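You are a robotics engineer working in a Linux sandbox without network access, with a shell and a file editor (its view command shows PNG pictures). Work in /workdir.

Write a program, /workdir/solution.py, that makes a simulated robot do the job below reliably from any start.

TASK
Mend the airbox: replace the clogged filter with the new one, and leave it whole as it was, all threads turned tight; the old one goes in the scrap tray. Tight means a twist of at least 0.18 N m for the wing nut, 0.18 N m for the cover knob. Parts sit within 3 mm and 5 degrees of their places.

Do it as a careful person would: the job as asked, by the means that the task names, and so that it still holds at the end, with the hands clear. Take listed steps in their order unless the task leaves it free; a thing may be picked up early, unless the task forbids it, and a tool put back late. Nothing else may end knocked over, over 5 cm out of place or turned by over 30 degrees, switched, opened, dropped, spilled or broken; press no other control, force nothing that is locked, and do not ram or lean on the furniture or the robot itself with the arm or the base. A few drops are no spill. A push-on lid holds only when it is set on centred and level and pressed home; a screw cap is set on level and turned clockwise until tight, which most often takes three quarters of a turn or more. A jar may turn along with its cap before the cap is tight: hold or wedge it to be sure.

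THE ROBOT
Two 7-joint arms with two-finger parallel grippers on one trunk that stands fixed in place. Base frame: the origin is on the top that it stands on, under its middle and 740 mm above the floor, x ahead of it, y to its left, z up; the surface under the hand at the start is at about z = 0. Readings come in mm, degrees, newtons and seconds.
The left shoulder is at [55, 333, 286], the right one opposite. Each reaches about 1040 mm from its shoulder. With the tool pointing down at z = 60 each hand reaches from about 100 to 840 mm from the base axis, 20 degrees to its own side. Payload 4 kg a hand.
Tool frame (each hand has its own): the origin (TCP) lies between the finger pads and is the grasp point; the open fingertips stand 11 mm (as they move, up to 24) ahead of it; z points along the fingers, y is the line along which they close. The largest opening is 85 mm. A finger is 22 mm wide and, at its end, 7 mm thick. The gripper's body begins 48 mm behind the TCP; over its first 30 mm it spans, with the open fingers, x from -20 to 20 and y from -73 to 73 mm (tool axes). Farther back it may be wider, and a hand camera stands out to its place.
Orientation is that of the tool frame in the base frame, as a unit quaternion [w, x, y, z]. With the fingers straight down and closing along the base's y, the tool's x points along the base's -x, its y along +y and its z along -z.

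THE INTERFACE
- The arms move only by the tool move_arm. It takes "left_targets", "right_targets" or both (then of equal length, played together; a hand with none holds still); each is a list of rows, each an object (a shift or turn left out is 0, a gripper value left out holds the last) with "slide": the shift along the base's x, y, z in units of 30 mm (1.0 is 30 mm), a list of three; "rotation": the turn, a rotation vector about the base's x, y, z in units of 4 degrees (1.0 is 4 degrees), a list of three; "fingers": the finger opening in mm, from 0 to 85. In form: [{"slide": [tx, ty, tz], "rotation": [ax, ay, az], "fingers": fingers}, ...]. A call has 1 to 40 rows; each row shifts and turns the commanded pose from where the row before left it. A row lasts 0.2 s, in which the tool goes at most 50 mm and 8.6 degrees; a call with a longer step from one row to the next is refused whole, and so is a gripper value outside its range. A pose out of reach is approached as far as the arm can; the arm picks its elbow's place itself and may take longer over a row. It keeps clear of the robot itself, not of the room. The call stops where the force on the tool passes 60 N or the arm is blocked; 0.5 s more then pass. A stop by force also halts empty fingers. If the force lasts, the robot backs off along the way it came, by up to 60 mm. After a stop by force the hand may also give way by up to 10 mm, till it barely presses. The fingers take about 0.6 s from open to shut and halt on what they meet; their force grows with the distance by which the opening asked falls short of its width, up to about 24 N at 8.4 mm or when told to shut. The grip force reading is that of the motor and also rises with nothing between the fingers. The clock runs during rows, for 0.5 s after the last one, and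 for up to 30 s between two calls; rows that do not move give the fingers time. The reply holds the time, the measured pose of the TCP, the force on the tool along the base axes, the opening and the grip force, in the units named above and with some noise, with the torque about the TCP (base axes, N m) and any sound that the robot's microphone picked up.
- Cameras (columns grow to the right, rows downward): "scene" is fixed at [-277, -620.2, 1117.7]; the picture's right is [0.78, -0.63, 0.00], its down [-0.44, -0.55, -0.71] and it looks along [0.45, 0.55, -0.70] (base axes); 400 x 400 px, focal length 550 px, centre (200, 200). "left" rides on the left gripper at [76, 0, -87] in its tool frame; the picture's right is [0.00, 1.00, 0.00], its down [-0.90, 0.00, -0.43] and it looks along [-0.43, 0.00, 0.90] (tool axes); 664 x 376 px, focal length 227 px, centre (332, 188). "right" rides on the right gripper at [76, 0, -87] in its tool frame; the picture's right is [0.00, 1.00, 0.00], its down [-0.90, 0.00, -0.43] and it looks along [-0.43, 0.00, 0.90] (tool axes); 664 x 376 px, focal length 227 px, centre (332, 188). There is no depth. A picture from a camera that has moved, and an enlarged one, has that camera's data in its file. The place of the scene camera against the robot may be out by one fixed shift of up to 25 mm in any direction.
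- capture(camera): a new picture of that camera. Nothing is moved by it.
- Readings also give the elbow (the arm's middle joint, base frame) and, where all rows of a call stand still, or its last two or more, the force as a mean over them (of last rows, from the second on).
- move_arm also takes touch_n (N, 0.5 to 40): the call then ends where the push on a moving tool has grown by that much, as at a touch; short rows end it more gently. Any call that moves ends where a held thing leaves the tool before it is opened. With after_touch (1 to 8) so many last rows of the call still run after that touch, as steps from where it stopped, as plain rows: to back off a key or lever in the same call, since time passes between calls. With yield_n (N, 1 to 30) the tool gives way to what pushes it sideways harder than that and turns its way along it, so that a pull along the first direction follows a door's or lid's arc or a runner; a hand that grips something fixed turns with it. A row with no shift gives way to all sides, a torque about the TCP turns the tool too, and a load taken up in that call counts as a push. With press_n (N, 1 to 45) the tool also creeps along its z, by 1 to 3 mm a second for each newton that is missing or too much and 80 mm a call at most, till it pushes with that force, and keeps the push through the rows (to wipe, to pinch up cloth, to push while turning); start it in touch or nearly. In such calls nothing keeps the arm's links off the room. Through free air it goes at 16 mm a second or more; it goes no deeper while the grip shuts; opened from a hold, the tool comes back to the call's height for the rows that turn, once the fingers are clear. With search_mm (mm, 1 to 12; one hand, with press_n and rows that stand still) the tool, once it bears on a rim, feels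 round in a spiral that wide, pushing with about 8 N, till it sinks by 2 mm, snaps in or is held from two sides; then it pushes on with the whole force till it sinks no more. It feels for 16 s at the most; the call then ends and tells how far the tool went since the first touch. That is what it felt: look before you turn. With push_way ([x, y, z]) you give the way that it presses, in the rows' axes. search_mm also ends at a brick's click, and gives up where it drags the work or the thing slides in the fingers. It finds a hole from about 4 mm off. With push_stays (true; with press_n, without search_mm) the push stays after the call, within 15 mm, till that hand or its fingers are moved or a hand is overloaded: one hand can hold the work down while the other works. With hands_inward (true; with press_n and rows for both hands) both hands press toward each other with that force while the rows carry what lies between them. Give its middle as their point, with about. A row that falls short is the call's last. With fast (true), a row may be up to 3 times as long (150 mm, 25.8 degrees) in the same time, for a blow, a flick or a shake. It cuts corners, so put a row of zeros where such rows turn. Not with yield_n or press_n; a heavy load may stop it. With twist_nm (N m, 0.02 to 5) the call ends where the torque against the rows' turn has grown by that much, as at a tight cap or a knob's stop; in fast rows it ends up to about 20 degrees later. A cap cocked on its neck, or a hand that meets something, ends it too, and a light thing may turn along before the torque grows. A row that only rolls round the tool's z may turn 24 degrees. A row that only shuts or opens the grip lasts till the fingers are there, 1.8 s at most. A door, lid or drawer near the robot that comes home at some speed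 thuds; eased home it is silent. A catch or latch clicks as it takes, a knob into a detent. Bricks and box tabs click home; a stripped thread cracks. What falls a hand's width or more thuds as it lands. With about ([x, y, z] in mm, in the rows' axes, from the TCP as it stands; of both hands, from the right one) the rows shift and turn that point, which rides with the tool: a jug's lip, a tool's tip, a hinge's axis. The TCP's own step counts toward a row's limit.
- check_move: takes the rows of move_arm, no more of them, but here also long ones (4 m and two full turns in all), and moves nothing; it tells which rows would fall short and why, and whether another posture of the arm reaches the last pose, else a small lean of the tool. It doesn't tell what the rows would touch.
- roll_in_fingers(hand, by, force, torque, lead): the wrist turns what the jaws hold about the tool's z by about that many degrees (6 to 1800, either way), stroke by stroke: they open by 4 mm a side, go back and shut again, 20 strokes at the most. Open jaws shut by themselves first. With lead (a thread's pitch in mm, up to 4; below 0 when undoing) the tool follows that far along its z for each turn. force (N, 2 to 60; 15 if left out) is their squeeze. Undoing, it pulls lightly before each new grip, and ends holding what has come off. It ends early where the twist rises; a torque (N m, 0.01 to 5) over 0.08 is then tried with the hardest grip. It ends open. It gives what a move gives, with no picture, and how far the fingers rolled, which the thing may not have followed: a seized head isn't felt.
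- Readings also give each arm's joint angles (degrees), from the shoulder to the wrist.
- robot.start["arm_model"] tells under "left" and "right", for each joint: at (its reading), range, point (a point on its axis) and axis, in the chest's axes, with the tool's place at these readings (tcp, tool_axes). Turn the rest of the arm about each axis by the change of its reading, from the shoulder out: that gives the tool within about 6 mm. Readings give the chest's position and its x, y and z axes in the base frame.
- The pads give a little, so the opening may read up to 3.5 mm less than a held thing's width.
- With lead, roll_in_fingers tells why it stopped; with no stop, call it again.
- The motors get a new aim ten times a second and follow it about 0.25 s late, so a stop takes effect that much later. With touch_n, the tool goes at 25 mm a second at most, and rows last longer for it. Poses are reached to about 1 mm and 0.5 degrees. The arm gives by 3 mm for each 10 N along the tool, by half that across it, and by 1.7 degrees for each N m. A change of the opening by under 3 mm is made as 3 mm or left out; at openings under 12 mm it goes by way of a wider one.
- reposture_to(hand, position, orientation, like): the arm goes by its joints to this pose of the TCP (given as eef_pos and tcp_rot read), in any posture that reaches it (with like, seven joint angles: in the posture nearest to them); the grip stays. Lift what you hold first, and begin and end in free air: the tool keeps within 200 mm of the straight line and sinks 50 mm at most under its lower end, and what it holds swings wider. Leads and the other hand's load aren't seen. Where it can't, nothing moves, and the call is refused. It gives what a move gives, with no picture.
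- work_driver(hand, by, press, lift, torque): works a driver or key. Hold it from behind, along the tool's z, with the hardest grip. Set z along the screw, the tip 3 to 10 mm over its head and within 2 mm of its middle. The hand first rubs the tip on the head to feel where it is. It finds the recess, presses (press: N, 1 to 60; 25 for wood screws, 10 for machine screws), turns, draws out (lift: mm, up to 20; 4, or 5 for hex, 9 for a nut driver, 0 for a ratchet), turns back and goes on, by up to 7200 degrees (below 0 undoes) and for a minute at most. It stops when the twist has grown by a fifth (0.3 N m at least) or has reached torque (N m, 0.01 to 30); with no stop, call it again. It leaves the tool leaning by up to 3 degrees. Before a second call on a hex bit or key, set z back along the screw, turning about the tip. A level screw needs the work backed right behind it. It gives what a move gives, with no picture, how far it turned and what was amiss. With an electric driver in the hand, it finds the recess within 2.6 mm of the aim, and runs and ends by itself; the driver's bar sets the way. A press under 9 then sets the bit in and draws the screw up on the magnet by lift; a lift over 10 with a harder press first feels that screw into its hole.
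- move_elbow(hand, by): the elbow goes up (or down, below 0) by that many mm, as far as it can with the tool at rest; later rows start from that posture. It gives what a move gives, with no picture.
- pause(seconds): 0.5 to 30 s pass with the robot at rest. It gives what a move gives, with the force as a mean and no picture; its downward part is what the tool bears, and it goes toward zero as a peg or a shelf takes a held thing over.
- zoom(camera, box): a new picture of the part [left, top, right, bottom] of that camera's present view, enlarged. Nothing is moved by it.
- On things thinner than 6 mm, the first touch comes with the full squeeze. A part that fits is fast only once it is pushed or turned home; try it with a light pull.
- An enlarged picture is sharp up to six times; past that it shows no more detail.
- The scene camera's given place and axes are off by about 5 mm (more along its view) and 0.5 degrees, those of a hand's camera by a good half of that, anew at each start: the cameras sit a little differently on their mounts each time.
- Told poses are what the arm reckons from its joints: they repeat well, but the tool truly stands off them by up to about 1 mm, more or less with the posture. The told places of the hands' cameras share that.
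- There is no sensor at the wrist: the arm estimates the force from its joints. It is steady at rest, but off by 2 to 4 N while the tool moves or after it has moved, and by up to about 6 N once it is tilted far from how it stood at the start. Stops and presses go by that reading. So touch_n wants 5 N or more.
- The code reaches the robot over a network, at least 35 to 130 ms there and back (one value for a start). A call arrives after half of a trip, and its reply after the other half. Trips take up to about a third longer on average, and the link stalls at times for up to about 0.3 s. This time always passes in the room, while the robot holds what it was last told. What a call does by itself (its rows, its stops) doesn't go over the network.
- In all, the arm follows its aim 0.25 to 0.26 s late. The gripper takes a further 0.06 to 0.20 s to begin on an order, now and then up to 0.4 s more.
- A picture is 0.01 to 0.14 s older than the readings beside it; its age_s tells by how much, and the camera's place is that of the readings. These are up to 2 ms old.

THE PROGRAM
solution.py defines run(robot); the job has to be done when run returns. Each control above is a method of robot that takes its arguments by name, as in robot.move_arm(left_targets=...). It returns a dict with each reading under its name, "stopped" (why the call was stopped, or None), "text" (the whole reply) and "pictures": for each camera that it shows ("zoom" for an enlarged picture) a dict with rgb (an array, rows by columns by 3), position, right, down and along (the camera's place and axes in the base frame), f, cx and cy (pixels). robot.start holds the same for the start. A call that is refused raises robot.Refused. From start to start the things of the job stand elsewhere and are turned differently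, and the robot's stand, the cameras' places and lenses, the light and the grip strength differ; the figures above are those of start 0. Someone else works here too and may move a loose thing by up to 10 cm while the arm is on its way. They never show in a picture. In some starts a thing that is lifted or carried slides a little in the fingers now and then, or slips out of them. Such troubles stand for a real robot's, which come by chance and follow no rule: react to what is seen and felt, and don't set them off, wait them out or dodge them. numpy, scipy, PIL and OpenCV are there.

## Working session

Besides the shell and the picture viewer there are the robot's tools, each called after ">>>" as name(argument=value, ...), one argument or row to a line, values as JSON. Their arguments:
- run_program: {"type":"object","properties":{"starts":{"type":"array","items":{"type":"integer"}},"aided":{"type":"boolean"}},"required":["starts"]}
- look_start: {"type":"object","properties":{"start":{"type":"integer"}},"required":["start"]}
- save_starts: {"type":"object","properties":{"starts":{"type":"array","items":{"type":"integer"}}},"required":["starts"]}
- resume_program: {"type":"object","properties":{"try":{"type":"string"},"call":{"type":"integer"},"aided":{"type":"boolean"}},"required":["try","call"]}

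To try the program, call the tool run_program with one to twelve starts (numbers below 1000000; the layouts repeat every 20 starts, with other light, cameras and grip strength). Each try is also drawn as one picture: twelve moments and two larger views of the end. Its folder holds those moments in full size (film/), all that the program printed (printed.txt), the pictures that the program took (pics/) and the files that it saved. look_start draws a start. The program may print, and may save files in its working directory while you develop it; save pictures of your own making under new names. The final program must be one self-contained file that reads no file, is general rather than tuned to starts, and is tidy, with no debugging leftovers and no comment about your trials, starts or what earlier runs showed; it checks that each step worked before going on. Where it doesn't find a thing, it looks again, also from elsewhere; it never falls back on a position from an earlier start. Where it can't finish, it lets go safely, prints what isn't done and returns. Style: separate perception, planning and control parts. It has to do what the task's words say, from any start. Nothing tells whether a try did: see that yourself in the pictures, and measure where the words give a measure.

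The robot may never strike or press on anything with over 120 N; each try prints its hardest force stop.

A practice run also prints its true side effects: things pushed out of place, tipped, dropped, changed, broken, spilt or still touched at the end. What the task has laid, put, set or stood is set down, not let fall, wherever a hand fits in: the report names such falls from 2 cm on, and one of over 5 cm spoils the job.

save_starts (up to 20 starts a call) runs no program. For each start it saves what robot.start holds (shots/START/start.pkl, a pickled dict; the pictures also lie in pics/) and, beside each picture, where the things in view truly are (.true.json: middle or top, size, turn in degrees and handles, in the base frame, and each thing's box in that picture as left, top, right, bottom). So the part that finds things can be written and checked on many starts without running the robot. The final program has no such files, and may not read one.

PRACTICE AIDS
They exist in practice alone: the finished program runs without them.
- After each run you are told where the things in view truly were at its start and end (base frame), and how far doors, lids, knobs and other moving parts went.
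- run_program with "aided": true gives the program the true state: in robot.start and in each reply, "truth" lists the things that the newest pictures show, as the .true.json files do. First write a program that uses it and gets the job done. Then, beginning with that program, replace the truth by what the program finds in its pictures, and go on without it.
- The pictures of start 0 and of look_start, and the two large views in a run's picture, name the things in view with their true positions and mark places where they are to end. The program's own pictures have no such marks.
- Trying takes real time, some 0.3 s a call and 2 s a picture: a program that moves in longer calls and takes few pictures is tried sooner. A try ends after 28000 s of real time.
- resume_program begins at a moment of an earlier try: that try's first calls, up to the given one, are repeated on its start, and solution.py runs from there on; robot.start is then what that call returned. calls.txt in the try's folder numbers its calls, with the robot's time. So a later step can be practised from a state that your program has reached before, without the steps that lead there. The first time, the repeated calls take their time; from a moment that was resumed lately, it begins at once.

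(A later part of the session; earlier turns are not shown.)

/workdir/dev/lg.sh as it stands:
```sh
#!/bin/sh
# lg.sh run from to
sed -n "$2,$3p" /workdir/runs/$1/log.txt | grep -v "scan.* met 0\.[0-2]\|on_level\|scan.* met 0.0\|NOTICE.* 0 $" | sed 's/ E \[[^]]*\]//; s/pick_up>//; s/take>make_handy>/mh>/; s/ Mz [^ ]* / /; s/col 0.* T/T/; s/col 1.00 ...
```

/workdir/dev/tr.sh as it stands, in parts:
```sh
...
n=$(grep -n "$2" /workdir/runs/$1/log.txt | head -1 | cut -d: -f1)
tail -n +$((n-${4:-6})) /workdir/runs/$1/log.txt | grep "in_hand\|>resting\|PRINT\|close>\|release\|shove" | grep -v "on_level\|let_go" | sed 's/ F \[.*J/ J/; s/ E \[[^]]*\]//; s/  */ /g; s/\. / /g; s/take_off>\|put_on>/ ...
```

>>> run_program(
  starts=[57,19,5,18,48,76],
  aided=true,
)

```text
start 57: the program ran to its end; ended at 1634 s after 1015 calls; force stops 0; side effects: none; picture: runs/044_start57/film.png
truly, at the start (base frame, mm): new filter middle [491.0, 378.0, 25.0], turned -119.0 degrees; airbox cover middle [283.0, 212.0, 80.0], turned -135.0 degrees; cover knob middle [283.0, 212.0, 136.0], turned -135.0 degrees; scrap tray top [99.0, -141.0, 4.0], turned -135.0 degrees; leaflet middle [496.0, 39.0, 133.0], turned -151.0 degrees; ball bearing middle [141.0, 14.0, 7.0], turned -130.0 degrees; scrap tray middle [99.0, -141.0, 15.0], turned -135.0 degrees
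truly, at the end (base frame, mm): new filter middle [420.0, 189.0, 25.0], turned 159.0 degrees; filter retainer middle [220.0, 310.0, 6.0], turned -178.0 degrees; airbox cover middle [220.0, -51.0, 44.0], turned -135.0 degrees; wing nut middle [299.0, 90.0, 10.0], turned 128.0 degrees; cover knob middle [219.0, 91.0, 12.0], turned -21.0 degrees; clogged filter middle [283.0, 212.0, 61.0], turned -135.0 degrees; scrap tray top [99.0, -141.0, 4.0], turned -135.0 degrees; oil bottle middle [240.0, -424.0, 102.0], turned -125.0 degrees
setup it slipped out of the fingers
  retainer: the fingers did not close on it squarely
0 retainer OK [(199, 289, 0), (258, 321, 0)] 59s ca 
1 wing nut OK [(530, 366, 0)] 77s ca 
2 cover knob OK [(271, 74, 90)] 111s ca ca 
3 retainer OK [(103, 256, 0)] 73s ca 
4 wing nut OK [(269, 38, 11)] 84s ca 
  new filter: the right arm did not get where it was sent
clearing the right hand: the right arm did not get where it was sent
  new filter: stopped in row 2 (right hand): the arm was blocked (upper arm on something outside)
  new filter: stopped in row 2 (right hand): the arm was blocked (upper arm on something outside)
  new filter: it slipped out of the fingers
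5 new filter OK [(135, 292, 0), (143, 277, 90)] 408s dr ca ca 
6 retainer OK [(461, 336, 0)] 75s ca

start 19: the program ran to its end; ended at 2194 s after 1351 calls; force stops 0; side effects: wa scrap was pushed out of place; picture: runs/044_start19/film.png
truly, at the start (base frame, mm): new filter middle [328.0, 445.0, 25.0], turned 108.0 degrees; airbox cover middle [200.0, 100.0, 80.0], turned -90.0 degrees; cover knob middle [200.0, 100.0, 136.0], turned -90.0 degrees; scrap tray top [320.0, -280.0, 4.0], turned -90.0 degrees; spray can middle [640.0, 600.0, 98.0], turned -100.0 degrees; leaflet middle [459.0, 162.0, 133.0], turned -74.0 degrees; ball bearing middle [240.0, -140.0, 7.0], turned -85.0 degrees; scrap tray middle [320.0, -280.0, 15.0], turned -90.0 degrees
truly, at the end (base frame, mm): new filter middle [519.0, -129.0, 25.0], turned 110.0 degrees; filter retainer middle [497.0, -136.0, 56.0], turned -167.0 degrees; airbox cover middle [320.0, 51.0, 44.0], turned -90.0 degrees; wing nut middle [440.0, -148.0, 10.0], turned 86.0 degrees; cover knob middle [340.0, -110.0, 12.0], turned -86.0 degrees; clogged filter middle [200.0, 100.0, 61.0], turned -90.0 degrees; scrap tray top [286.0, -241.0, 4.0], turned -89.0 degrees; scrap tray middle [286.0, -241.0, 15.0], turned -89.0 degrees
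setup it slipped out of the fingers
  retainer: it is nowhere to be seen
  retainer: it is nowhere to be seen
  retainer: it is nowhere to be seen
  retainer: it is nowhere to be seen
  retainer: it is nowhere to be seen
0 retainer FAILED [(221, -69, 147), (284, -227, 149)] 1602s ca ca dr

start 5: the program ran to its end; ended at 1689 s after 1013 calls; force stops 1, the hardest at 66 N; side effects: none; picture: runs/044_start5/film.png
truly, at the start (base frame, mm): new filter middle [243.0, 462.0, 25.0], turned 7.0 degrees; airbox cover middle [250.0, 150.0, 80.0], turned -90.0 degrees; cover knob middle [250.0, 150.0, 136.0], turned -90.0 degrees; scrap tray top [370.0, -230.0, 4.0], turned -90.0 degrees; leaflet middle [516.0, 349.0, 133.0], turned -100.0 degrees; ball bearing middle [290.0, -90.0, 7.0], turned -85.0 degrees; scrap tray middle [370.0, -230.0, 15.0], turned -90.0 degrees
truly, at the end (base frame, mm): new filter middle [382.0, 50.0, 25.0], turned -46.0 degrees; filter retainer middle [179.0, -71.0, 6.0], turned 44.0 degrees; airbox cover middle [460.0, -49.0, 44.0], turned -120.0 degrees; wing nut middle [180.0, 30.0, 10.0], turned -31.0 degrees; cover knob middle [259.0, -12.0, 12.0], turned -1.0 degrees; clogged filter middle [250.0, 150.0, 61.0], turned -93.0 degrees; scrap tray top [370.0, -230.0, 4.0], turned -90.0 degrees; scrap tray middle [370.0, -230.0, 15.0], turned -90.0 degrees
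take off the retainer: it slipped out of the fingers
  retainer: it slipped out of the fingers
0 retainer OK [(97, 268, 0), (580, 30, 0)] 82s ca ca 
  wing nut: it slipped out of the fingers
1 wing nut OK [(288, 376, 0), (255, 37, 0)] 123s ca dr 
2 cover knob OK [(386, 297, 0)] 116s dr ca 
3 retainer OK [(188, 355, 0)] 116s dr ca 
4 wing nut OK [(369, 214, 118)] 204s dr dr ca 
5 new filter OK [(273, 392, 0)] 74s ca 
  retainer: stopped in row 4 (right hand): the force on the tool passed its limit at 66 N (the readings are from after the stop)
6 retainer OK [(362, 247, 0), (342, 227, 0)] 105s ca

start 18: the program ran to its end; ended at 1795 s after 1133 calls; force stops 0; side effects: none; picture: runs/044_start18/film.png
truly, at the start (base frame, mm): new filter middle [203.0, 335.0, 25.0], turned -1.0 degrees; airbox cover middle [150.0, 50.0, 80.0], turned -90.0 degrees; cover knob middle [150.0, 50.0, 136.0], turned -90.0 degrees; scrap tray top [270.0, -330.0, 4.0], turned -90.0 degrees; leaflet middle [489.0, 15.0, 133.0], turned -82.0 degrees; ball bearing middle [190.0, -190.0, 7.0], turned -85.0 degrees
truly, at the end (base frame, mm): new filter middle [280.0, 49.0, 25.0], turned 44.0 degrees; filter retainer middle [280.0, 230.0, 6.0], turned -176.0 degrees; airbox cover middle [200.0, -91.0, 44.0], turned -91.0 degrees; wing nut middle [320.0, -151.0, 10.0], turned -86.0 degrees; cover knob middle [280.0, 130.0, 12.0], turned 56.0 degrees; clogged filter middle [150.0, 50.0, 61.0], turned -90.0 degrees; scrap tray top [270.0, -330.0, 4.0], turned -90.0 degrees; oil bottle middle [570.0, -430.0, 102.0], turned -80.0 degrees; scrap tray middle [270.0, -330.0, 15.0], turned -90.0 degrees
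setup it slipped out of the fingers
  retainer: it slipped out of the fingers
  retainer: it slipped out of the fingers
0 retainer OK [(231, 223, 6), (233, 223, 0)] 78s ca 
  wing nut: it slipped out of the fingers
  wing nut: it is not to be seen in the fingers
clearing the right hand: it is not to be seen in the fingers
clearing the right hand: it slipped out of the fingers
1 wing nut OK [(227, 192, 0), (232, 220, 118)] 259s ca 
2 cover knob OK [(331, 155, 53)] 166s ca dr ca ca 
3 retainer OK [(141, 308, 0)] 78s ca 
  wing nut: it slipped out of the fingers
  wing nut: the fingers met something on their way down
4 wing nut OK [(368, -4, 0), (206, 153, 172)] 331s ca dr sh dr sh ca ca 
  new filter: it slipped out of the fingers
5 new filter OK [(356, 40, 0), (350, 21, 0)] 80s ca 
6 retainer OK [(334, 131, 0)] 50s ca

start 48: the program ran to its end; ended at 1123 s after 705 calls; force stops 0; side effects: none; picture: runs/044_start48/film.png
truly, at the start (base frame, mm): new filter middle [221.0, 322.0, 25.0], turned 12.0 degrees; airbox cover middle [200.0, -50.0, 80.0], turned -90.0 degrees; cover knob middle [200.0, -50.0, 136.0], turned -90.0 degrees; scrap tray top [320.0, -430.0, 4.0], turned -90.0 degrees; leaflet middle [507.0, 62.0, 133.0], turned -70.0 degrees; ball bearing middle [240.0, -290.0, 7.0], turned -85.0 degrees; scrap tray middle [320.0, -430.0, 15.0], turned -90.0 degrees
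truly, at the end (base frame, mm): new filter middle [300.0, 169.0, 25.0], turned -48.0 degrees; filter retainer middle [339.0, -11.0, 6.0], turned -147.0 degrees; airbox cover middle [360.0, -150.0, 44.0], turned -120.0 degrees; wing nut middle [439.0, -229.0, 10.0], turned -34.0 degrees; cover knob middle [224.0, 218.0, 14.0], turned -143.0 degrees; clogged filter middle [200.0, -50.0, 61.0], turned -90.0 degrees; scrap tray top [320.0, -430.0, 4.0], turned -90.0 degrees; scrap tray middle [320.0, -430.0, 15.0], turned -90.0 degrees; ball bearing middle [240.0, -290.0, 7.0], turned -85.0 degrees
0 retainer OK [(346, 93, 0)] 29s 
1 wing nut OK [(292, 125, 0)] 66s ca 
2 cover knob OK [(213, 177, 0)] 84s 
3 retainer OK [(204, 172, 0)] 28s 
4 wing nut OK [(443, -121, 96)] 88s ca 
5 new filter OK [(275, 202, 0)] 32s 
6 retainer OK [(115, 255, 0)] 73s ca

start 76: the program ran to its end; ended at 2876 s after 1316 calls; force stops 0; side effects: none; picture: runs/044_start76/film.png
truly, at the start (base frame, mm): new filter middle [217.0, 344.0, 25.0], turned -107.0 degrees; airbox cover middle [150.0, 0.0, 80.0], turned -90.0 degrees; cover knob middle [150.0, 0.0, 136.0], turned -90.0 degrees; scrap tray top [270.0, -380.0, 4.0], turned -90.0 degrees; leaflet middle [491.0, 55.0, 133.0], turned -73.0 degrees; ball bearing middle [190.0, -240.0, 7.0], turned -85.0 degrees
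truly, at the end (base frame, mm): new filter middle [221.0, 270.0, 25.0], turned 132.0 degrees; filter retainer middle [279.0, 171.0, 6.0], turned -165.0 degrees; airbox cover middle [340.0, -150.0, 44.0], turned -120.0 degrees; wing nut middle [281.0, 71.0, 10.0], turned 136.0 degrees; cover knob middle [132.0, 198.0, 14.0], turned -172.0 degrees; clogged filter middle [150.0, 0.0, 61.0], turned -90.0 degrees; scrap tray top [270.0, -380.0, 4.0], turned -90.0 degrees; oil bottle middle [570.0, -480.0, 102.0], turned -80.0 degrees; scrap tray middle [270.0, -380.0, 15.0], turned -90.0 degrees
0 retainer OK [(243, 184, 0)] 26s ca 
1 wing nut OK [(338, 158, 0)] 119s ca dr ca ca 
  cover knob: the hand met something on its way down
  cover knob: the hand met something on its way down
  cover knob: the hand met something on its way down
  cover knob: the hand met something on its way down
  cover knob: the fingers met something on their way down
2 cover knob FAILED [(130, 192, 178), (131, 193, 171)] 2007s dr dr dr dr dr dr dr dr dr dr
```

```bash
cd /workdir; m=$(grep -n "^DROP" runs/044_start19/log.txt | head -1 | cut -d: -f1); e=$(grep -n "PRINT   retainer: it is nowhere" runs/044_start19/log.txt | head -1 | cut -d: -f1); echo $m $e; dev/lg.sh 044_start19 $((m-8)) $((m+110)) "" 140 | grep -v "let_go\|travel>cross\|travel>rise\|feel_down>rise 1 " | head -80
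```

```text
375 500
#330 t574 r fetch>take>rise 3 [179.8 -47.3 41.1] yaw -16 w 24.0 
PRINT setup it slipped out of the fingers
DROP retainer [381.71 -61.79 53.8 ] -45
 v084 fit_resting locate>sightings>scan retainer met 0.3 [ 290.36 -226.62 13.42] tilt 148.3 spin 84 T [238.0, -52.0, 56.0] [50.0, 61.0] -165
 v146 fit_resting locate>sightings>scan retainer met 0.31 [ 291.25 -225.79 13.41] tilt 145.3 spin 71 T [238.0, -52.0, 56.0] [50.0, 61.0] -16
#448 t757 r locate>sightings>travel>rest>fly>rise 1 [ 360.6 -259.4 420.1] yaw -180 w 85.2 
#449 t761 r locate>sightings>travel>rest>fly>swing [360.1, -330.0, 419.9] like [ 1. -2. 0. 88. 0. 94. -1.] 
```

```bash
cd /workdir; m=$(grep -n "passed its limit" runs/044_start5/log.txt | head -1 | cut -d: -f1); dev/lg.sh 044_start5 $((m-12)) $((m+8)) F 200 | grep -v let_go
```

```text
#934 t1584 r li>travel>move 3 [336.7 232.2 130. ] yaw -150 w 41.9 F [-0.3 -0.6 -1.4] J [ 79. 41. 13. 88. 14. 34. -52.] 
#936 t1585 r li>travel>cross 2 [336.4 232.3 72.3] yaw -150 w 41.9 F [-0.4 -0.8 -0.7] J [ 80. 46. 14. 90. 14. 26. -54.] 
 v196 fit_resting li>resting retainer met 0.76 [362.53 247.51 6.87] tilt 0.0 spin 95 T [362.0, 247.0, 6.0] [0.0, 11.0] 75.0 0 0.1s
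FOUND retainer [362.53 247.5 5.51] tilt 0
#938 t1587 r mh><genexpr>>drag>travel>cross 3 [340.4 225.8 91.3] yaw -135 w 0.0 F [-0.8 -0.5 -1.8] J [ 76. 42. 11. 99. 21. 13. -44.] 
#939 t1591 r mh><genexpr>>drag 19 [360.3 244.8 43.8] yaw -135 w 0.0 F [-0.1 -0.8 -1.3] J [ 75. 49. 11. 95. 21. 10. -44.] 
#940 t1593 r mh><genexpr>>drag>feel_down>rise 5 [360.3 244.9 36.8] yaw -135 w 0.0 F [-0.2 -0.9 -1.2] J [ 75. 50. 12. 95. 21. 9. -44.] stopped in row 5 (right hand):  changed by as much as was asked; t
#941 t1593 r mh><genexpr>>drag>feel_down>rise 1 [360.4 245.3 36.7] yaw -135 w 0.0 F [-0.6 -1.6 1.7] J [ 75. 50. 12. 95. 21. 9. -44.] 
#942 t1594 r mh><genexpr>>drag>feel_down>rise 1 [360.1 244.5 36.7] yaw -135 w 0.0 F [-0.3 -1.1 0.7] J [ 75. 50. 12. 95. 21. 9. -44.] 
#943 t1598 r mh><genexpr>>drag 16 [333.3 217.6 41.6] yaw -135 w 0.0 F [8.8 9.3 5.1] J [ 77. 46. 13. 102. 20. 7. -45.] 
#944 t1599 r mh><genexpr>>drag 4 [337.1 212.8 48. ] yaw -137 w 0.0 F [-0.6 -0.6 -0.9] J [ 79. 46. 14. 101. 18. 10. -46.] stops so far: 1, the hardest at 66 N | stopped in row 4 (right hand):  passed i
PRINT retainer: stopped in row 4 (right hand):  passed its limit at 66 N (the readings are from after the stop)
#949 t1608 r li>travel>cross 10 [334.1 214. 173.8] yaw -73 w 42.5 F [-1.2 1.7 -0.9] J [ 42. 44. -31. 74. 13. 56. 38.] stops so far: 1, the hardest at 66 N
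#950 t1611 r li>travel>cross 10 [330.5 216. 147.9] yaw -9 w 42.5 F [-1.6 0.1 -0.5] J [ 48. 54. -38. 60. 31. 76. 90.] stops so far: 1, the hardest at 66 N
#951 t1612 r li>travel>move 1 [330.9 215.6 129.1] yaw -9 w 42.5 F [-0.7 0.6 -0.8] J [ 47. 55. -38. 61. 31. 73. 89.] stops so far: 1, the hardest at 66 N
```

```bash
cd /workdir; m=$(grep -n "^DROP cover knob" runs/044_start76/log.txt | head -1 | cut -d: -f1); dev/lg.sh 044_start76 $((m)) $((m+150)) F 200 | sed 's/ F \[[^]]*\]//; s/<genexpr>>//' | grep -v "let_go\|travel>rise\|feel_down>rise 1 \|travel>cross" | head -48
```

```text
DROP cover knob [162.92 205.72 95.61] 30
 v114 fit_resting locate>sightings>scan cover knob met 0.39 [130.91 192.17 13.99] tilt 172.3 spin 178 T [130.0, 193.0, 14.0] [0.0, 29.0] -169.0 170 4.5s
 v120 fit_resting locate>sightings>scan cover knob met 0.39 [130.85 192.22 14.25] tilt 171.8 spin 166 T [130.0, 193.0, 14.0] [0.0, 29.0] -169.0 170 5.2s
 v121 fit_resting locate>sightings>scan cover knob met 0.4 [130.9 192.22 14.33] tilt 172.3 spin 172 T [130.0, 193.0, 14.0] [0.0, 29.0] -169.0 170 4.1s
 v129 fit_resting locate>sightings>scan cover knob met 0.32 [192.82 163.65 18.44] tilt 90.5 spin 19 T [130.0, 193.0, 14.0] [0.0, 29.0] -169.0 170 3.0s
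 v130 fit_resting locate>sightings>scan cover knob met 0.43 [130.03 191.91 13.89] tilt 170.4 spin 153 T [130.0, 193.0, 14.0] [0.0, 29.0] -169.0 170 4.9s
 v136 fit_resting locate>sightings>scan cover knob met 0.44 [130.07 191.93 13.88] tilt 170.6 spin 153 T [130.0, 193.0, 14.0] [0.0, 29.0] -169.0 170 3.6s
 v137 fit_resting locate>sightings>scan cover knob met 0.44 [130.09 191.99 14.11] tilt 170.9 spin 154 T [130.0, 193.0, 14.0] [0.0, 29.0] -169.0 170 3.3s
#566 t973 r locate>sightings>travel>rest>fly>rise 3 [171.4 217. 370.2] yaw -121 w 85.1 J [ 84. 27. 7. 60. 0. 84. -20.] 
#567 t978 r locate>sightings>travel>rest>fly>swing [360.0, -330.3, 420.6] J [12.8, -2.3, 12.6, 87.9, 0.4, 94.3, -0.3] like [ 1. -2. 0. 88. 0. 94. -1.] 
#570 t986 l locate>sightings>travel>move 1 [171.4 218.2 260. ] yaw -157 w 84.9 J [ 47. -20. -11. 132. 7. 67. -83.] 
 v148 fit_resting locate>sightings>scan cover knob met 0.53 [129.09 191.97 14.38] tilt 170.8 spin 158 T [130.0, 193.0, 14.0] [0.0, 29.0] -169.0 170 3.4s
#576 t999 l li>travel>rest>fly>rise 3 [170.9 218.4 370.6] yaw -157 w 84.9 J [ 48. -24. -8. 113. 6. 89. -79.] 
#577 t1006 l li>travel>rest>fly>swing [280.1, 560.3, 419.4] J [-34.4, 0.3, 11.9, 85.6, 0.2, 94.0, 46.1] like [-46. 0. 0. 86. 0. 94. 46.] 
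 v150 fit_resting li>resting cover knob met 0.46 [130.42 192.03 11.28] tilt 178.2 spin 61 T [130.0, 193.0, 14.0] [0.0, 29.0] -169.0 170 1.9s
FOUND cover knob [130.44 192.03 12.02] tilt 178
#583 t1016 r mh>drag>travel>rest>fly>rise 6 [151.4 151.9 369.3] yaw -60 w 85.1 J [ 43. 15. -32. 86. -11. 65. 51.] 
#584 t1020 r mh>drag>travel>rest>fly>swing [360.2, -330.7, 420.7] J [5.0, -1.9, 5.2, 87.6, 0.1, 94.4, 0.0] like [ 1. -2. 0. 88. 0. 94. -1.] 
#588 t1029 l mh>drag>travel>move 5 [171.7 216.6 95.3] yaw 30 w 0.0 J [ -8. 38. -12. 134. -21. 51. 166.] 
#589 t1034 l mh>drag 19 [137.5 197.2 57. ] yaw 30 w 0.0 J [-16. 49. -29. 139. -11. 33. 151.] 
#590 t1035 l mh>drag>feel_down>rise 8 [138. 197.5 51.3] yaw 30 w 0.0 J [-16. 50. -28. 139. -11. 32. 151.] stopped in row 4 (left hand):  changed by as much as was asked; the 
#593 t1040 l mh>drag 16 [176. 219.7 48.8] yaw 30 w 0.0 J [-19. 50. -26. 133. -7. 40. 152.] 
#594 t1042 l mh>drag 4 [210.5 239.2 87.9] yaw 30 w 0.0 J [-22. 43. -26. 126. -7. 53. 152.] 
#595 t1044 l mh>li>travel>rest>fly>rise 7 [209.4 239.2 370.4] yaw 30 w 85.1 J [-33. 9. -34. 104. -18. 107. 148.] 
#596 t1050 l mh>li>travel>rest>fly>swing [280.1, 560.5, 419.7] J [-49.1, 0.7, -2.6, 85.2, 0.0, 94.0, 46.5] like [-46. 0. 0. 86. 0. 94. 46.] 
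 v151 NOTICE mh>li>note_strays 11 [122.73 205. ]
#601 t1056 r mh>li>travel>move 1 [169.6 214.9 71.6] yaw -119 w 54.5 J [ 65. 50. -25. 80. 24. 55. -35.] 
 v152 fit_resting mh>li>resting cover knob met 0.16 [167.86 200.02 13.73] tilt 51.6 spin -72 T [130.0, 194.0, 14.0] [0.0, 29.0] -169.0 170 2.2s
 v160 fit_resting mh>locate>sightings>scan cover knob met 0.41 [131.42 193.23 14.01] tilt 172.1 spin 164 T [130.0, 194.0, 14.0] [0.0, 29.0] -169.0 170 3.0s
 v162 fit_resting mh>locate>sightings>scan cover knob met 0.31 [364.25 195.19 15.16] tilt 53.6 spin 26 T [130.0, 194.0, 14.0] [0.0, 29.0] -169.0 170 3.2s
 v165 fit_resting mh>locate>sightings>scan cover knob met 0.38 [131.38 193.27 14.23] tilt 171.8 spin 161 T [130.0, 194.0, 14.0] [0.0, 29.0] -169.0 170 2.9s
 v166 fit_resting mh>locate>sightings>scan cover knob met 0.41 [131.37 193.24 13.92] tilt 172.0 spin 170 T [130.0, 194.0, 14.0] [0.0, 29.0] -169.0 170 2.8s
 v174 fit_resting mh>locate>sightings>scan cover knob met 0.32 [192.23 163.45 17.95] tilt 90.0 spin 17 T [130.0, 194.0, 14.0] [0.0, 29.0] -169.0 170 3.7s
 v178 fit_resting mh>locate>sightings>scan cover knob met 0.42 [130.12 192.69 13.12] tilt 171.2 spin 152 T [130.0, 194.0, 14.0] [0.0, 29.0] -169.0 170 2.9s
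 v183 fit_resting mh>locate>sightings>scan cover knob met 0.31 [192.25 163.6 19.23] tilt 90.0 spin 17 T [130.0, 194.0, 14.0] [0.0, 29.0] -169.0 170 3.3s
 v184 fit_resting mh>locate>sightings>scan cover knob met 0.42 [130.16 192.75 13.52] tilt 171.1 spin 154 T [130.0, 194.0, 14.0] [0.0, 29.0] -169.0 170 4.6s
#645 t1179 r mh>locate>sightings>travel>rest>fly>rise 3 [169.5 214. 370.1] yaw -121 w 85.1 J [ 81. 27. 0. 60. 4. 83. -22.] 
#646 t1183 r mh>locate>sightings>travel>rest>fly>swing [359.7, -329.8, 420.3] J [10.7, -2.1, 10.3, 87.8, 0.6, 94.4, -0.5] like [ 1. -2. 0. 88. 0. 94. -1.] 
#649 t1192 l mh>locate>sightings>travel>move 1 [169.6 214.8 260.1] yaw -158 w 85.1 J [ 42. -21. -14. 131. 5. 67. -80.] 
 v195 fit_resting mh>locate>sightings>scan cover knob met 0.54 [129.66 192.8 14.3 ] tilt 171.1 spin 157 T [130.0, 194.0, 14.0] [0.0, 29.0] -169.0 170 3.0s
#655 t1206 l mh>li>travel>rest>fly>rise 3 [169. 214.6 370.9] yaw -158 w 85.1 J [ 43. -24. -11. 112. 5. 89. -75.] 
#656 t1213 l mh>li>travel>rest>fly>swing [280.2, 560.5, 420.2] J [-36.9, 0.4, 9.8, 85.4, -0.1, 94.2, 46.8] like [-46. 0. 0. 86. 0. 94. 46.] 
 v197 fit_resting mh>li>resting cover knob met 0.47 [130.86 192.79 11.84] tilt 177.9 spin 87 T [130.0, 194.0, 14.0] [0.0, 29.0] -169.0 170 1.9s
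#662 t1224 r mh>drag>travel>rest>fly>rise 6 [153.3 154. 369.3] yaw -60 w 85.1 J [ 42. 16. -33. 85. -10. 65. 50.] 
#663 t1227 r mh>drag>travel>rest>fly>swing [360.2, -330.0, 420.2] J [4.0, -1.9, 4.1, 87.7, 0.1, 94.2, 0.0] like [ 1. -2. 0. 88. 0. 94. -1.] 
#667 t1236 l mh>drag>travel>move 5 [171.6 216.3 93.2] yaw 30 w 0.0 J [-10. 38. -14. 134. -20. 50. 165.] 
#668 t1240 l mh>drag 19 [137.3 197.1 55.5] yaw 30 w 0.0 J [-15. 49. -28. 140. -13. 32. 153.] 
#669 t1242 l mh>drag>feel_down>rise 8 [137.2 197.5 51.3] yaw 30 w 0.0 J [-15. 50. -28. 140. -13. 31. 153.] stopped in row 3 (left hand):  changed by as much as was asked; the
```

```bash
cd /workdir; m=$(grep -n "^DROP new filter" runs/044_start57/log.txt | head -1 | cut -d: -f1); dev/lg.sh 044_start57 $((m)) $((m+95)) F 200 | sed 's/ F \[[^]]*\]//; s/<genexpr>>//' | grep -v "let_go>withdraw\|feel_down>rise 1 " | head -52
```

```text
DROP new filter [150.14 261.63 82.78] -30
#699 t1107 r locate>sightings>travel>rest>fly>rise 4 [163.7 239.3 370.4] yaw 121 w 84.7 J [ 82. 23. 24. 74. -37. 72. -112.] 
#700 t1113 r locate>sightings>travel>rest>fly>swing [359.9, -330.2, 419.8] J [-0.1, -1.9, 0.3, 87.7, -0.1, 94.1, 0.5] like [ 1. -2. 0. 88. 0. 94. -1.] 
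#701 t1116 l locate>sightings>travel>cross 5 [360. 380.5 420.2] yaw 180 w 85.1 J [-23. -8. -9. 94. -4. 85. 14.] 
 v150 fit_resting locate>sightings>scan new filter met 0.47 [131.13 293.97 24.93] tilt 0.0 spin 152 T [133.0, 292.0, 25.0] [0.0, 50.0] 15.0 0 1.3s
#704 t1119 l li>travel>rest>fly>rise 1 [359.6 379.5 420.1] yaw 180 w 85.1 J [-23. -8. -9. 94. -4. 85. 14.] 
#705 t1121 l li>travel>rest>fly>swing [280.2, 560.1, 420.0] J [-35.9, 0.4, 10.7, 85.4, -0.1, 94.2, 46.6] like [-46. 0. 0. 86. 0. 94. 46.] 
#706 t1124 r li>travel>cross 8 [249.3 -3.4 338.8] yaw 165 w 84.7 J [ 31. 14. -24. 87. -7. 85. -69.] 
#707 t1126 r li>travel>cross 7 [151.4 282.9 266.2] yaw 152 w 84.7 J [ 60. 44. -22. 57. -10. 76. -102.] 
#708 t1128 r li>travel>move 3 [151.5 284. 146.6] yaw 152 w 84.7 J [ 58. 50. -23. 69. -9. 59. -97.] 
#710 t1129 r li>travel>cross 2 [151.4 283.3 88.8] yaw 152 w 84.7 J [ 58. 54. -23. 72. -9. 52. -94.] 
 v152 fit_resting li>resting new filter met 0.49 [135.39 292.06 25. ] tilt 0.0 spin 152 T [133.0, 292.0, 25.0] [0.0, 50.0] 15.0 0 1.0s
FOUND new filter [135.39 292.05 25. ] tilt 0
#712 t1131 r mh>ca>grasp>move 1 [139.5 289.9 88.7] yaw 152 w 84.7 J [ 60. 54. -22. 71. -9. 52. -96.] 
#713 t1134 r mh>ca>grasp>feel_down>rise 10 [139.6 290.2 50.6] yaw 152 w 84.7 J [ 60. 58. -22. 72. -9. 48. -94.] 
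#714 t1135 r mh>ca>grasp>close>fingers 3 [139.6 290.3 50.7] yaw 152 w 58.1 J [ 60. 58. -22. 72. -9. 48. -94.] 
#715 t1137 r mh>ca>rise 3 [140. 290.7 62.7] yaw 152 w 58.1 J [ 60. 57. -22. 72. -9. 50. -94.] 
 v153 recognise mh>ca>in_hand new filter met [0.51, 0.5, 0.27] [135.08 293.18 0.01] tilt 0.6 spin 152 T [134.0, 293.0, 25.0] [0.0, 50.0] 14.0 0 0.3s
#717 t1142 r mh>ca>park>travel>rise 17 [139.6 289.8 421. ] yaw 152 w 57.6 J [ 67. 47. -21. 20. -9. 106. -112.] 
#718 t1144 r mh>ca>park>travel>cross 10 [151.6 285.1 420.9] yaw 158 w 57.6 J [ 68. 54. -21. 5. -9. 118. -107.] 
#719 t1144 r mh>ca>park>travel>cross 9 [151.8 285.1 421.3] yaw 158 w 57.6 J [ 68. 54. -21. 5. -9. 117. -107.] 
#720 t1145 r mh>ca>park>travel>cross>move 1 [151.7 285.1 421.3] yaw 158 w 57.6 J [ 68. 54. -21. 5. -9. 117. -107.] 
#721 t1146 r mh>ca>park>travel>cross>move 19 [151.7 285.1 421.2] yaw 158 w 57.6 J [ 68. 54. -21. 5. -9. 117. -107.] 
#722 t1147 r mh>ca>park>travel>cross>move 19 [151.8 285.1 421.2] yaw 158 w 57.6 J [ 68. 54. -21. 5. -9. 117. -107.] 
PRINT new filter: the right arm did not get where it was sent
#723 t1149 r let_go>unload>park>travel>cross 9 [152.3 283.9 420.9] yaw 158 w 57.6 J [ 68. 54. -21. 5. -9. 118. -106.] 
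#724 t1150 r let_go>unload>park>travel>cross 9 [152. 284.3 419.8] yaw 159 w 57.6 J [ 68. 54. -21. 4. -9. 118. -106.] 
#725 t1150 r let_go>unload>park>travel>cross 9 [152.8 283.6 419.4] yaw 159 w 57.6 J [ 68. 55. -21. 3. -9. 119. -106.] 
#726 t1154 r let_go>unload>park>travel>cross>move 36 [153.3 282.7 418.6] yaw 160 w 57.6 J [ 68. 55. -21. 4. -9. 119. -105.] 
#727 t1154 r let_go>unload>park>travel>cross>move 9 [152.9 282. 418.8] yaw 160 w 57.6 J [ 68. 55. -21. 4. -9. 119. -104.] 
#728 t1155 r let_go>unload>park>travel>cross>move 26 [153.5 281.3 417.2] yaw 161 w 57.6 J [ 68. 55. -21. 4. -9. 119. -104.] 
#729 t1156 r let_go>unload>park>travel>cross>move 26 [154.3 280. 415.7] yaw 162 w 57.6 J [ 68. 55. -21. 4. -9. 119. -102.] 
PRINT clearing the right hand: the right arm did not get where it was sent
#740 t1187 r li>travel>cross 6 [159.2 263. 152. ] yaw 117 w 82.5 J [ 65. 37. -10. 91. -20. 36. -121.] 
#742 t1188 r li>travel>cross 2 [160. 263.4 94.3] yaw 117 w 82.5 J [ 64. 43. -12. 93. -20. 28. -118.] 
 v155 fit_resting li>resting new filter met 0.44 [142.76 278.07 28.09] tilt 90.1 spin -13 T [142.0, 277.0, 29.0] [-11.0, 69.0] 76.0 90 1.0s
FOUND new filter [143.13 277.51 29.05] tilt 90
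#744 t1190 r mh>drag>travel>rise 1 [159.5 262.9 109.7] yaw 117 w 82.5 J [ 64. 41. -12. 93. -20. 30. -118.] 
#745 t1193 r mh>drag>travel>cross 11 [188.8 213.8 116.7] yaw 177 w 0.0 J [ 57. 49. -22. 73. 2. 64. -77.] 
#746 t1195 r mh>drag>travel>cross 10 [181.6 198.9 124.7] yaw -116 w 0.0 J [ 60. 48. -32. 75. 24. 68. -30.] 
#747 t1198 r mh>drag>travel>cross 10 [143.3 228.3 128. ] yaw -90 w 0.0 J [ 84. 33. 11. 125. 36. -27. -26.] 
#748 t1203 r mh>drag 19 [143.2 266.4 90.2] yaw -90 w 0.0 J [ 85. 41. 11. 118. 33. -28. -25.] 
#749 t1204 r mh>drag>feel_down>rise 17 [143.2 267.4 82.8] yaw -90 w 0.0 J [ 86. 42. 12. 119. 31. -30. -24.] stopped in row 4 (right hand):  changed by as much as was asked; 
#752 t1210 r mh>drag 16 [143.8 222. 81.1] yaw -90 w 0.0 J [ 85. 41. 13. 127. 29. -36. -20.] 
#753 t1211 r mh>drag 4 [143.4 183. 119.4] yaw -90 w 0.0 J [ 84. 33. 14. 133. 33. -35. -21.] 
#754 t1215 r mh>li>travel>fly>rise 6 [143.4 182.4 369.6] yaw -90 w 85.1 J [ 6. 27. -95. 108. 52. 35. -33.] 
#755 t1220 r mh>li>travel>fly>swing [330.1, -83.0, 370.6] J [40.9, 7.2, -1.5, 87.1, 0.0, 85.7, -100.8] like [ 43. 7. 0. 87. 0. 86. -102.] 
#756 t1222 r mh>li>travel>cross 9 [148.8 221.3 291.3] yaw 122 w 82.5 J [ 68. 28. -12. 74. -5. 67. -135.] 
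#757 t1224 r mh>li>travel>move 4 [149.9 221.4 148.9] yaw 122 w 82.5 J [ 68. 36. -11. 89. -5. 45. -131.] 
 v156 NOTICE mh>li>note_strays 20 [161.75 316.25]
#759 t1225 r mh>li>travel>cross 2 [152.7 223.5 91.5] yaw 137 w 82.5 J [ 64. 44. -16. 88. -3. 42. -116.] 
 v157 fit_resting mh>li>resting new filter met 0.14 [143.18 249.79 31.99] tilt 89.6 spin 99 T [144.0, 265.0, 29.0] [-3.0, 62.0] 76.0 90 1.0s
```

```bash
cd /workdir; sed -n "296,404p" runs/043_start5/log.txt | grep -v "let_go\|recognise\|travel" | sed 's/take_off>//; s/pick_up>take>//; s/ E \[[^]]*\]//; s/ \+/ /g; s/locate>inspect/li/; s/col .* T/T/; s/; the commanded.*//; s/stopped in row//; s/(right hand)//' | awk 'NR<14 || NR>20' | cut -c1-190 | head -64
```

```text
#268 t486 r unscrew>regrip>roll 16 [250.6 150.7 129. ] yaw -115 w 46.1 F [ 0.4 -0.7 -1. ] Mz 0.02 J [ 61. 39. -12. 86. 9. 56. -11.] 
#269 t487 r unscrew>regrip>move 1 [250.6 150.4 128.6] yaw -115 w 46.1 F [ 0.4 -0.7 -1. ] Mz 0.02 J [ 61. 39. -12. 86. 9. 56. -10.] 
#270 t489 r unscrew>regrip>close>fingers 3 [250.3 150.6 128.5] yaw -115 w 15.1 F [ 0.6 -0.8 -0.8] Mz -0.02 J [ 61. 39. -12. 86. 9. 56. -10.] 
#271 t492 r unscrew>roll 15 [250. 150.1 129.1] yaw 65 w 15.1 F [-0.1 -1.3 1.4] Mz 0.05 J [ 38. 51. -57. 86. 45. 67. 142.] 
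#272 t493 r unscrew>is_caught>rise>shift 1 [250. 150.1 129.1] yaw 65 w 15.1 F [ 0.3 0.8 -5.6] Mz 0.07 J [ 38. 51. -57. 86. 45. 67. 142.] 
#273 t494 r unscrew>is_caught>rise>shift 1 [250. 150.1 129.1] yaw 65 w 15.1 F [-0.2 -1.5 0.3] Mz 0.08 J [ 38. 51. -57. 86. 45. 67. 142.] 
#274 t495 r unscrew>release>fingers 3 [250.1 150. 127.9] yaw 65 w 46.1 F [ 0. -0.6 -1.1] Mz 0.07 J [ 38. 51. -57. 86. 45. 67. 142.] 
 v056 on_axis unscrew>check>on_stud wing nut met [0.72] [250.06 150.59 103.21] tilt 0.0 spin 65 T [250.0, 150.0, 113.0] [104.0, 123.0] 65.0 0 0.0s
#276 t499 r unscrew>regrip>roll 16 [250.5 150.5 128.3] yaw -115 w 46.1 F [ 0.4 -0.4 -1.2] Mz 0.08 J [ 61. 39. -12. 87. 9. 56. -11.] 
#277 t500 r unscrew>regrip>move 1 [250.5 150.6 128.3] yaw -115 w 46.1 F [ 0.4 -0.3 -1.1] Mz 0.08 J [ 61. 39. -12. 86. 9. 56. -11.] 
#278 t502 r unscrew>regrip>close>fingers 3 [250.5 150.6 128.2] yaw -115 w 15.7 F [ 0.5 -0.3 -1.1] Mz 0.09 J [ 61. 39. -12. 87. 9. 56. -11.] 
#279 t506 r unscrew>roll 15 [250. 149.7 128.9] yaw 65 w 15.7 F [ 0. -1.8 -0.3] Mz 0.03 J [ 38. 52. -57. 86. 45. 68. 142.] 
#280 t506 r unscrew>is_caught>rise>shift 1 [250. 149.8 128.9] yaw 65 w 15.7 F [ 1.2 -1.2 -6.8] Mz 0.14 J [ 38. 52. -57. 86. 45. 68. 142.] 
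#288 t520 r unscrew>is_caught>rise>shift 1 [250.1 150.4 131. ] yaw 65 w 15.7 F [ 0.7 -0.1 -1.6] Mz 0.09 J [ 38. 51. -57. 86. 45. 68. 142.] 
#289 t521 r unscrew>is_caught>rise>shift 1 [249.7 150.4 128.8] yaw 65 w 15.7 F [ 1.3 -0.4 -1.4] Mz 0.2 J [ 38. 51. -57. 86. 45. 68. 142.] 
#290 t522 r lift_off>rise>shift 5 [249.9 150.5 142.8] yaw 65 w 15.7 F [ 0.9 -0.1 -1. ] Mz 0.12 J [ 38. 50. -58. 85. 44. 69. 143.] 
#291 t524 r lift_off>rise>shift 3 [249.9 150.7 167.5] yaw 65 w 0.0 F [ 0.6 -0.1 -1. ] Mz 0.06 J [ 38. 49. -59. 83. 42. 72. 144.]  3 : the held thing left the tool
PRINT take off the wing nut: it slipped out of the fingers
 v058 on_axis li>on_stud wing nut met [0.65] [250.08 150.58 104.47] tilt 0.0 spin 66 T [250.0, 150.0, 114.0] [104.0, 123.0] 66.0 0 0.0s
#298 t536 r unscrew>regrip>roll 15 [249.6 151. 166.4] yaw -114 w 46.4 F [-1. -0.8 -1. ] Mz 0.03 J [ 84. 37. 27. 84. -18. 63. 12.] 
#299 t536 r unscrew>regrip>grasp>move 1 [250.1 150.9 166.1] yaw -114 w 46.4 F [-0.6 -0.6 -1. ] Mz 0.01 J [ 84. 37. 27. 84. -18. 63. 12.] 
#300 t539 r unscrew>regrip>grasp>feel_down>rise>shift 9 [249.8 150.2 130.2] yaw -114 w 46.4 F [ 0.9 -0.4 -0.8] Mz 0.2 J [ 84. 40. 27. 87. -20. 58. 14.] 
#301 t540 r unscrew>regrip>grasp>close>fingers 3 [250.6 150.9 130.8] yaw -114 w 15.1 F [ 1.4 1.3 -0.8] Mz 0.09 J [ 84. 39. 27. 88. -20. 58. 14.] 
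#302 t544 r unscrew>roll 15 [231.4 147.1 131.6] yaw 31 w 0.0 F [-0.4 -0.5 -0.3] Mz 0.07 J [ 62. 38. -13. 87. 8. 57. 134.]  13 : the held thing left the tool
PRINT take off the wing nut: it slipped out of the fingers
 v059 on_axis li>on_stud wing nut met [0.62] [250.06 150.58 104.05] tilt 0.0 spin 68 T [250.0, 150.0, 114.0] [104.0, 123.0] 68.0 0 0.0s
#313 t568 r unscrew>regrip>roll 8 [250. 149.9 165.6] yaw -112 w 46.4 F [ 0.5 -0.4 0. ] Mz 0.14 J [64. 36. -7. 84. 4. 60. -3.] 
#314 t568 r unscrew>regrip>grasp>move 1 [250.1 149.8 165.3] yaw -112 w 46.4 F [ 0.5 -0.4 -0.1] Mz 0.14 J [64. 36. -7. 84. 4. 60. -3.] 
#315 t571 r unscrew>regrip>grasp>feel_down>rise>shift 9 [250.1 150.3 129.8] yaw -112 w 46.4 F [ 0.7 -0.3 -0.4] Mz 0.15 J [64. 38. -7. 87. 5. 55. -4.] 
#316 t572 r unscrew>regrip>grasp>close>fingers 3 [250.2 150.2 129.9] yaw -112 w 15.1 F [ 0.9 -0.5 -0.3] Mz 0.09 J [64. 38. -7. 87. 4. 55. -4.] 
#317 t576 r unscrew>roll 15 [268.2 154. 131.7] yaw 28 w 0.0 F [ 1.4 1.1 -1.1] Mz 0.16 J [ 44. 45. -41. 85. 34. 61. 115.]  12 : the held thing left the tool
PRINT take off the wing nut: it slipped out of the fingers
 v060 on_axis li>on_stud wing nut met [0.63] [250.06 150.59 104.02] tilt 0.0 spin 68 T [250.0, 150.0, 114.0] [104.0, 123.0] 68.0 0 0.0s
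#324 t585 r unscrew>regrip>roll 12 [250. 150. 166.8] yaw -112 w 46.4 F [ 1.4 0.2 -0.8] Mz 0.06 J [63. 36. -9. 84. 6. 61. -5.] 
#325 t586 r unscrew>regrip>grasp>move 1 [250.3 150.1 166.3] yaw -112 w 46.4 F [ 1.1 0.3 -0.9] Mz -0.04 J [63. 36. -9. 84. 6. 61. -5.] 
#326 t588 r unscrew>regrip>grasp>feel_down>rise>shift 9 [250.3 150.5 130.2] yaw -112 w 46.4 F [ 0.1 -0.9 -0.9] Mz 0.03 J [63. 38. -9. 87. 6. 56. -6.] 
#327 t590 r unscrew>regrip>grasp>close>fingers 3 [250.3 150.5 130.4] yaw -112 w 15.1 F [ 0.2 -1. -0.8] Mz 0.02 J [63. 38. -9. 87. 6. 56. -5.] 
#328 t594 r unscrew>roll 15 [235. 140.8 131. ] yaw 45 w 0.0 F [-0.9 -1.7 -1.1] Mz 0.04 J [ 42. 47. -49. 86. 36. 66. 127.]  14 : the held thing left the tool
PRINT take off the wing nut: it slipped out of the fingers
 v061 on_axis li>on_stud wing nut met [0.42] [250.07 150.59 104.32] tilt 0.0 spin 145 T [250.0, 150.0, 114.0] [104.0, 123.0] 146.0 0 0.0s
#339 t620 r unscrew>regrip>roll 17 [249.6 149.9 164.8] yaw 145 w 46.4 F [ 0.4 0.3 -0.6] Mz 0.17 J [ 76. 35. 13. 85. -8. 60. -97.] 
#340 t620 r unscrew>regrip>grasp>move 1 [250.3 150.4 164.7] yaw 145 w 46.4 F [ 0.4 0.1 -0.2] Mz 0.08 J [ 76. 35. 13. 85. -8. 60. -97.] 
#341 t623 r unscrew>regrip>grasp>feel_down>rise>shift 9 [249.8 149.9 129.8] yaw 145 w 46.4 F [ 0.3 -0.2 -0.1] Mz -0.07 J [ 76. 38. 12. 88. -9. 55. -96.] 
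#342 t624 r unscrew>regrip>grasp>close>fingers 3 [249.8 149.9 130.1] yaw 145 w 15.1 F [ 0.1 -0.2 0.1] Mz 0.05 J [ 76. 38. 12. 88. -9. 55. -96.] 
#343 t628 r unscrew>roll 15 [249.8 149.9 130. ] yaw -35 w 15.1 F [ 1.4 0.5 -2.1] Mz 0.06 J [ 48. 43. -35. 86. 27. 60. 55.] 
#344 t629 r unscrew>is_caught>rise>shift 1 [249.8 150.3 132.9] yaw -35 w 15.1 F [ 1.1 0.4 -2.1] Mz 0.06 J [ 48. 43. -35. 86. 27. 60. 55.] 
#345 t630 r unscrew>is_caught>rise>shift 1 [249.9 150. 129.8] yaw -35 w 15.1 F [ 1. 0.4 -1.2] Mz 0.07 J [ 48. 43. -35. 86. 27. 60. 55.] 
#346 t631 r lift_off>rise>shift 5 [249.9 150.1 143.5] yaw -35 w 15.1 F [-0.1 0.2 -2.2] Mz 0.1 J [ 48. 42. -36. 85. 26. 62. 56.] 
#347 t632 r lift_off>rise>shift 3 [249.7 149.7 168.7] yaw -35 w 15.1 F [ 0. 0. -1.6] Mz 0.11 J [ 47. 40. -37. 83. 25. 65. 57.] 
PRINT take off the wing nut: it slipped out of the fingers
 v062 on_axis li>on_stud wing nut met [0.7] [250.05 150.58 104.53] tilt 0.0 spin 146 T [250.0, 150.0, 114.0] [104.0, 123.0] -34.0 0 0.0s
#355 t643 r unscrew>regrip>roll 15 [250.3 150.2 166.3] yaw 146 w 46.4 F [-0.1 -0.8 -1. ] Mz -0.02 J [ 74. 35. 9. 85. -6. 61. -97.] 
#356 t643 r unscrew>regrip>grasp>move 1 [250.2 150. 166.3] yaw 146 w 46.4 F [-0.1 -0.8 -1. ] Mz -0.02 J [ 74. 35. 9. 85. -6. 61. -97.] 
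#357 t646 r unscrew>regrip>grasp>feel_down>rise>shift 9 [250.6 150.5 131. ] yaw 146 w 46.4 F [ 0.5 -0.2 -1.7] Mz 0.05 J [ 73. 38. 9. 87. -7. 56. -97.] 
#358 t647 r unscrew>regrip>grasp>close>fingers 3 [250.3 150.4 131.3] yaw 146 w 14.8 F [ 0.4 -0.3 -2. ] Mz 0.03 J [ 73. 38. 9. 87. -7. 56. -97.] 
#359 t651 r unscrew>roll 15 [244.2 158.5 136.2] yaw -33 w 22.3 F [-5.4 10.4 2.5] Mz 0.12 J [ 47. 44. -38. 85. 29. 61. 55.] 
#360 t652 r unscrew>is_caught>rise>shift 1 [243.8 158. 135.8] yaw -33 w 22.0 F [-4.8 12.2 -2.5] Mz 0.17 J [ 47. 44. -39. 85. 29. 61. 55.] 
#361 t652 r unscrew>is_caught>rise>shift 1 [243.9 157.9 135.7] yaw -33 w 21.6 F [-5.5 9.3 1.7] Mz 0.14 J [ 47. 44. -38. 85. 29. 61. 55.] 
#362 t654 r unscrew>release>fingers 3 [244. 158.2 135.8] yaw -33 w 46.1 F [ 0.7 -1.1 -1.9] Mz -0.02 J [ 47. 44. -38. 84. 29. 61. 55.] 
PRINT take off the wing nut: it is no longer on the stud
```

```bash
cd /workdir; cat dev/mkresume.py; ls dev/body*.txt; cat $(ls -t dev/body*.txt | head -1); awk '$2>520 && $2<534' runs/043_start5/calls.txt
```

```text
import base64,zlib,sys
blob=base64.b64encode(zlib.compress(open('/workdir/runs/'+sys.argv[2]+'/state.pkl','rb').read())).decode()
head='''

# ---- practice only: go on from a saved state
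import base64,zlib,random
def _restore(robot):
    st=pickle.loads(zlib.decompress(base64.b64decode(%r)))
    job=Job(_Rob(robot)); sc=job.scene
    sc.table=TableMap([]); sc.table.heights=st['heights']; sc.stud=st['stud']; sc.tray.pose=Pose(*st['tray'])
    for k,(m,l,rest,g) in st['hands'].items():
        h=job.hands[k]; h.mount=Pose(*m); h.lens=(Pose(*l),*rest); h.grey=g
    for p in (sc.new,sc.retainer,sc.nut): p.pose=sc.over_stud(p.seat)
    sc.old.pose=upright(sc.tray.pose.p+UP*4)
    job.worker.look(); _L(_S['truth'].values())
    k=_S['truth'].get('cover knob'); sc.knob.pose=upright(level(k['centre'] if k else (240,-30),0))
    sc.cover.pose=job.worker.pose.moved(-UP*60); sc.cover.pose=upright(sc.cover.pose.p); sc.cover.lost=sc.cover.fell=True
    return job
'''%blob
open('/workdir/src/zz_resume.txt','w').write(head+open(sys.argv[1]).read())
dev/body1.txt
dev/body2.txt
dev/body3.txt
def setup186(job):
    sc=job.scene
    sc.cover.pose=upright(np.array([340,-69,0.])); sc.cover.lost=sc.cover.fell=False
    sc.knob.pose=upright(np.array([280,31,0.])); sc.nut.pose=upright(np.array([221,-50,0.]),-15)
    sc.retainer.pose=upright(job.worker.pose.p*[1,1,0]+UP*140); sc.retainer.lost=sc.retainer.fell=True
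def run(robot):
    job=_restore(robot); job.TRIES=3; setup186(job)
    print(job.persist('retainer',job.put_on,job.scene.retainer))
    job.let_go()
289 520.2 s move_arm
290 521.0 s move_arm
291 522.5 s move_arm
292 523.7 s move_arm
293 525.3 s move_arm
294 526.5 s move_arm
295 527.7 s move_arm
296 528.4 s move_arm
297 530.7 s move_elbow
298 531.4 s move_arm
299 531.5 s zoom
```

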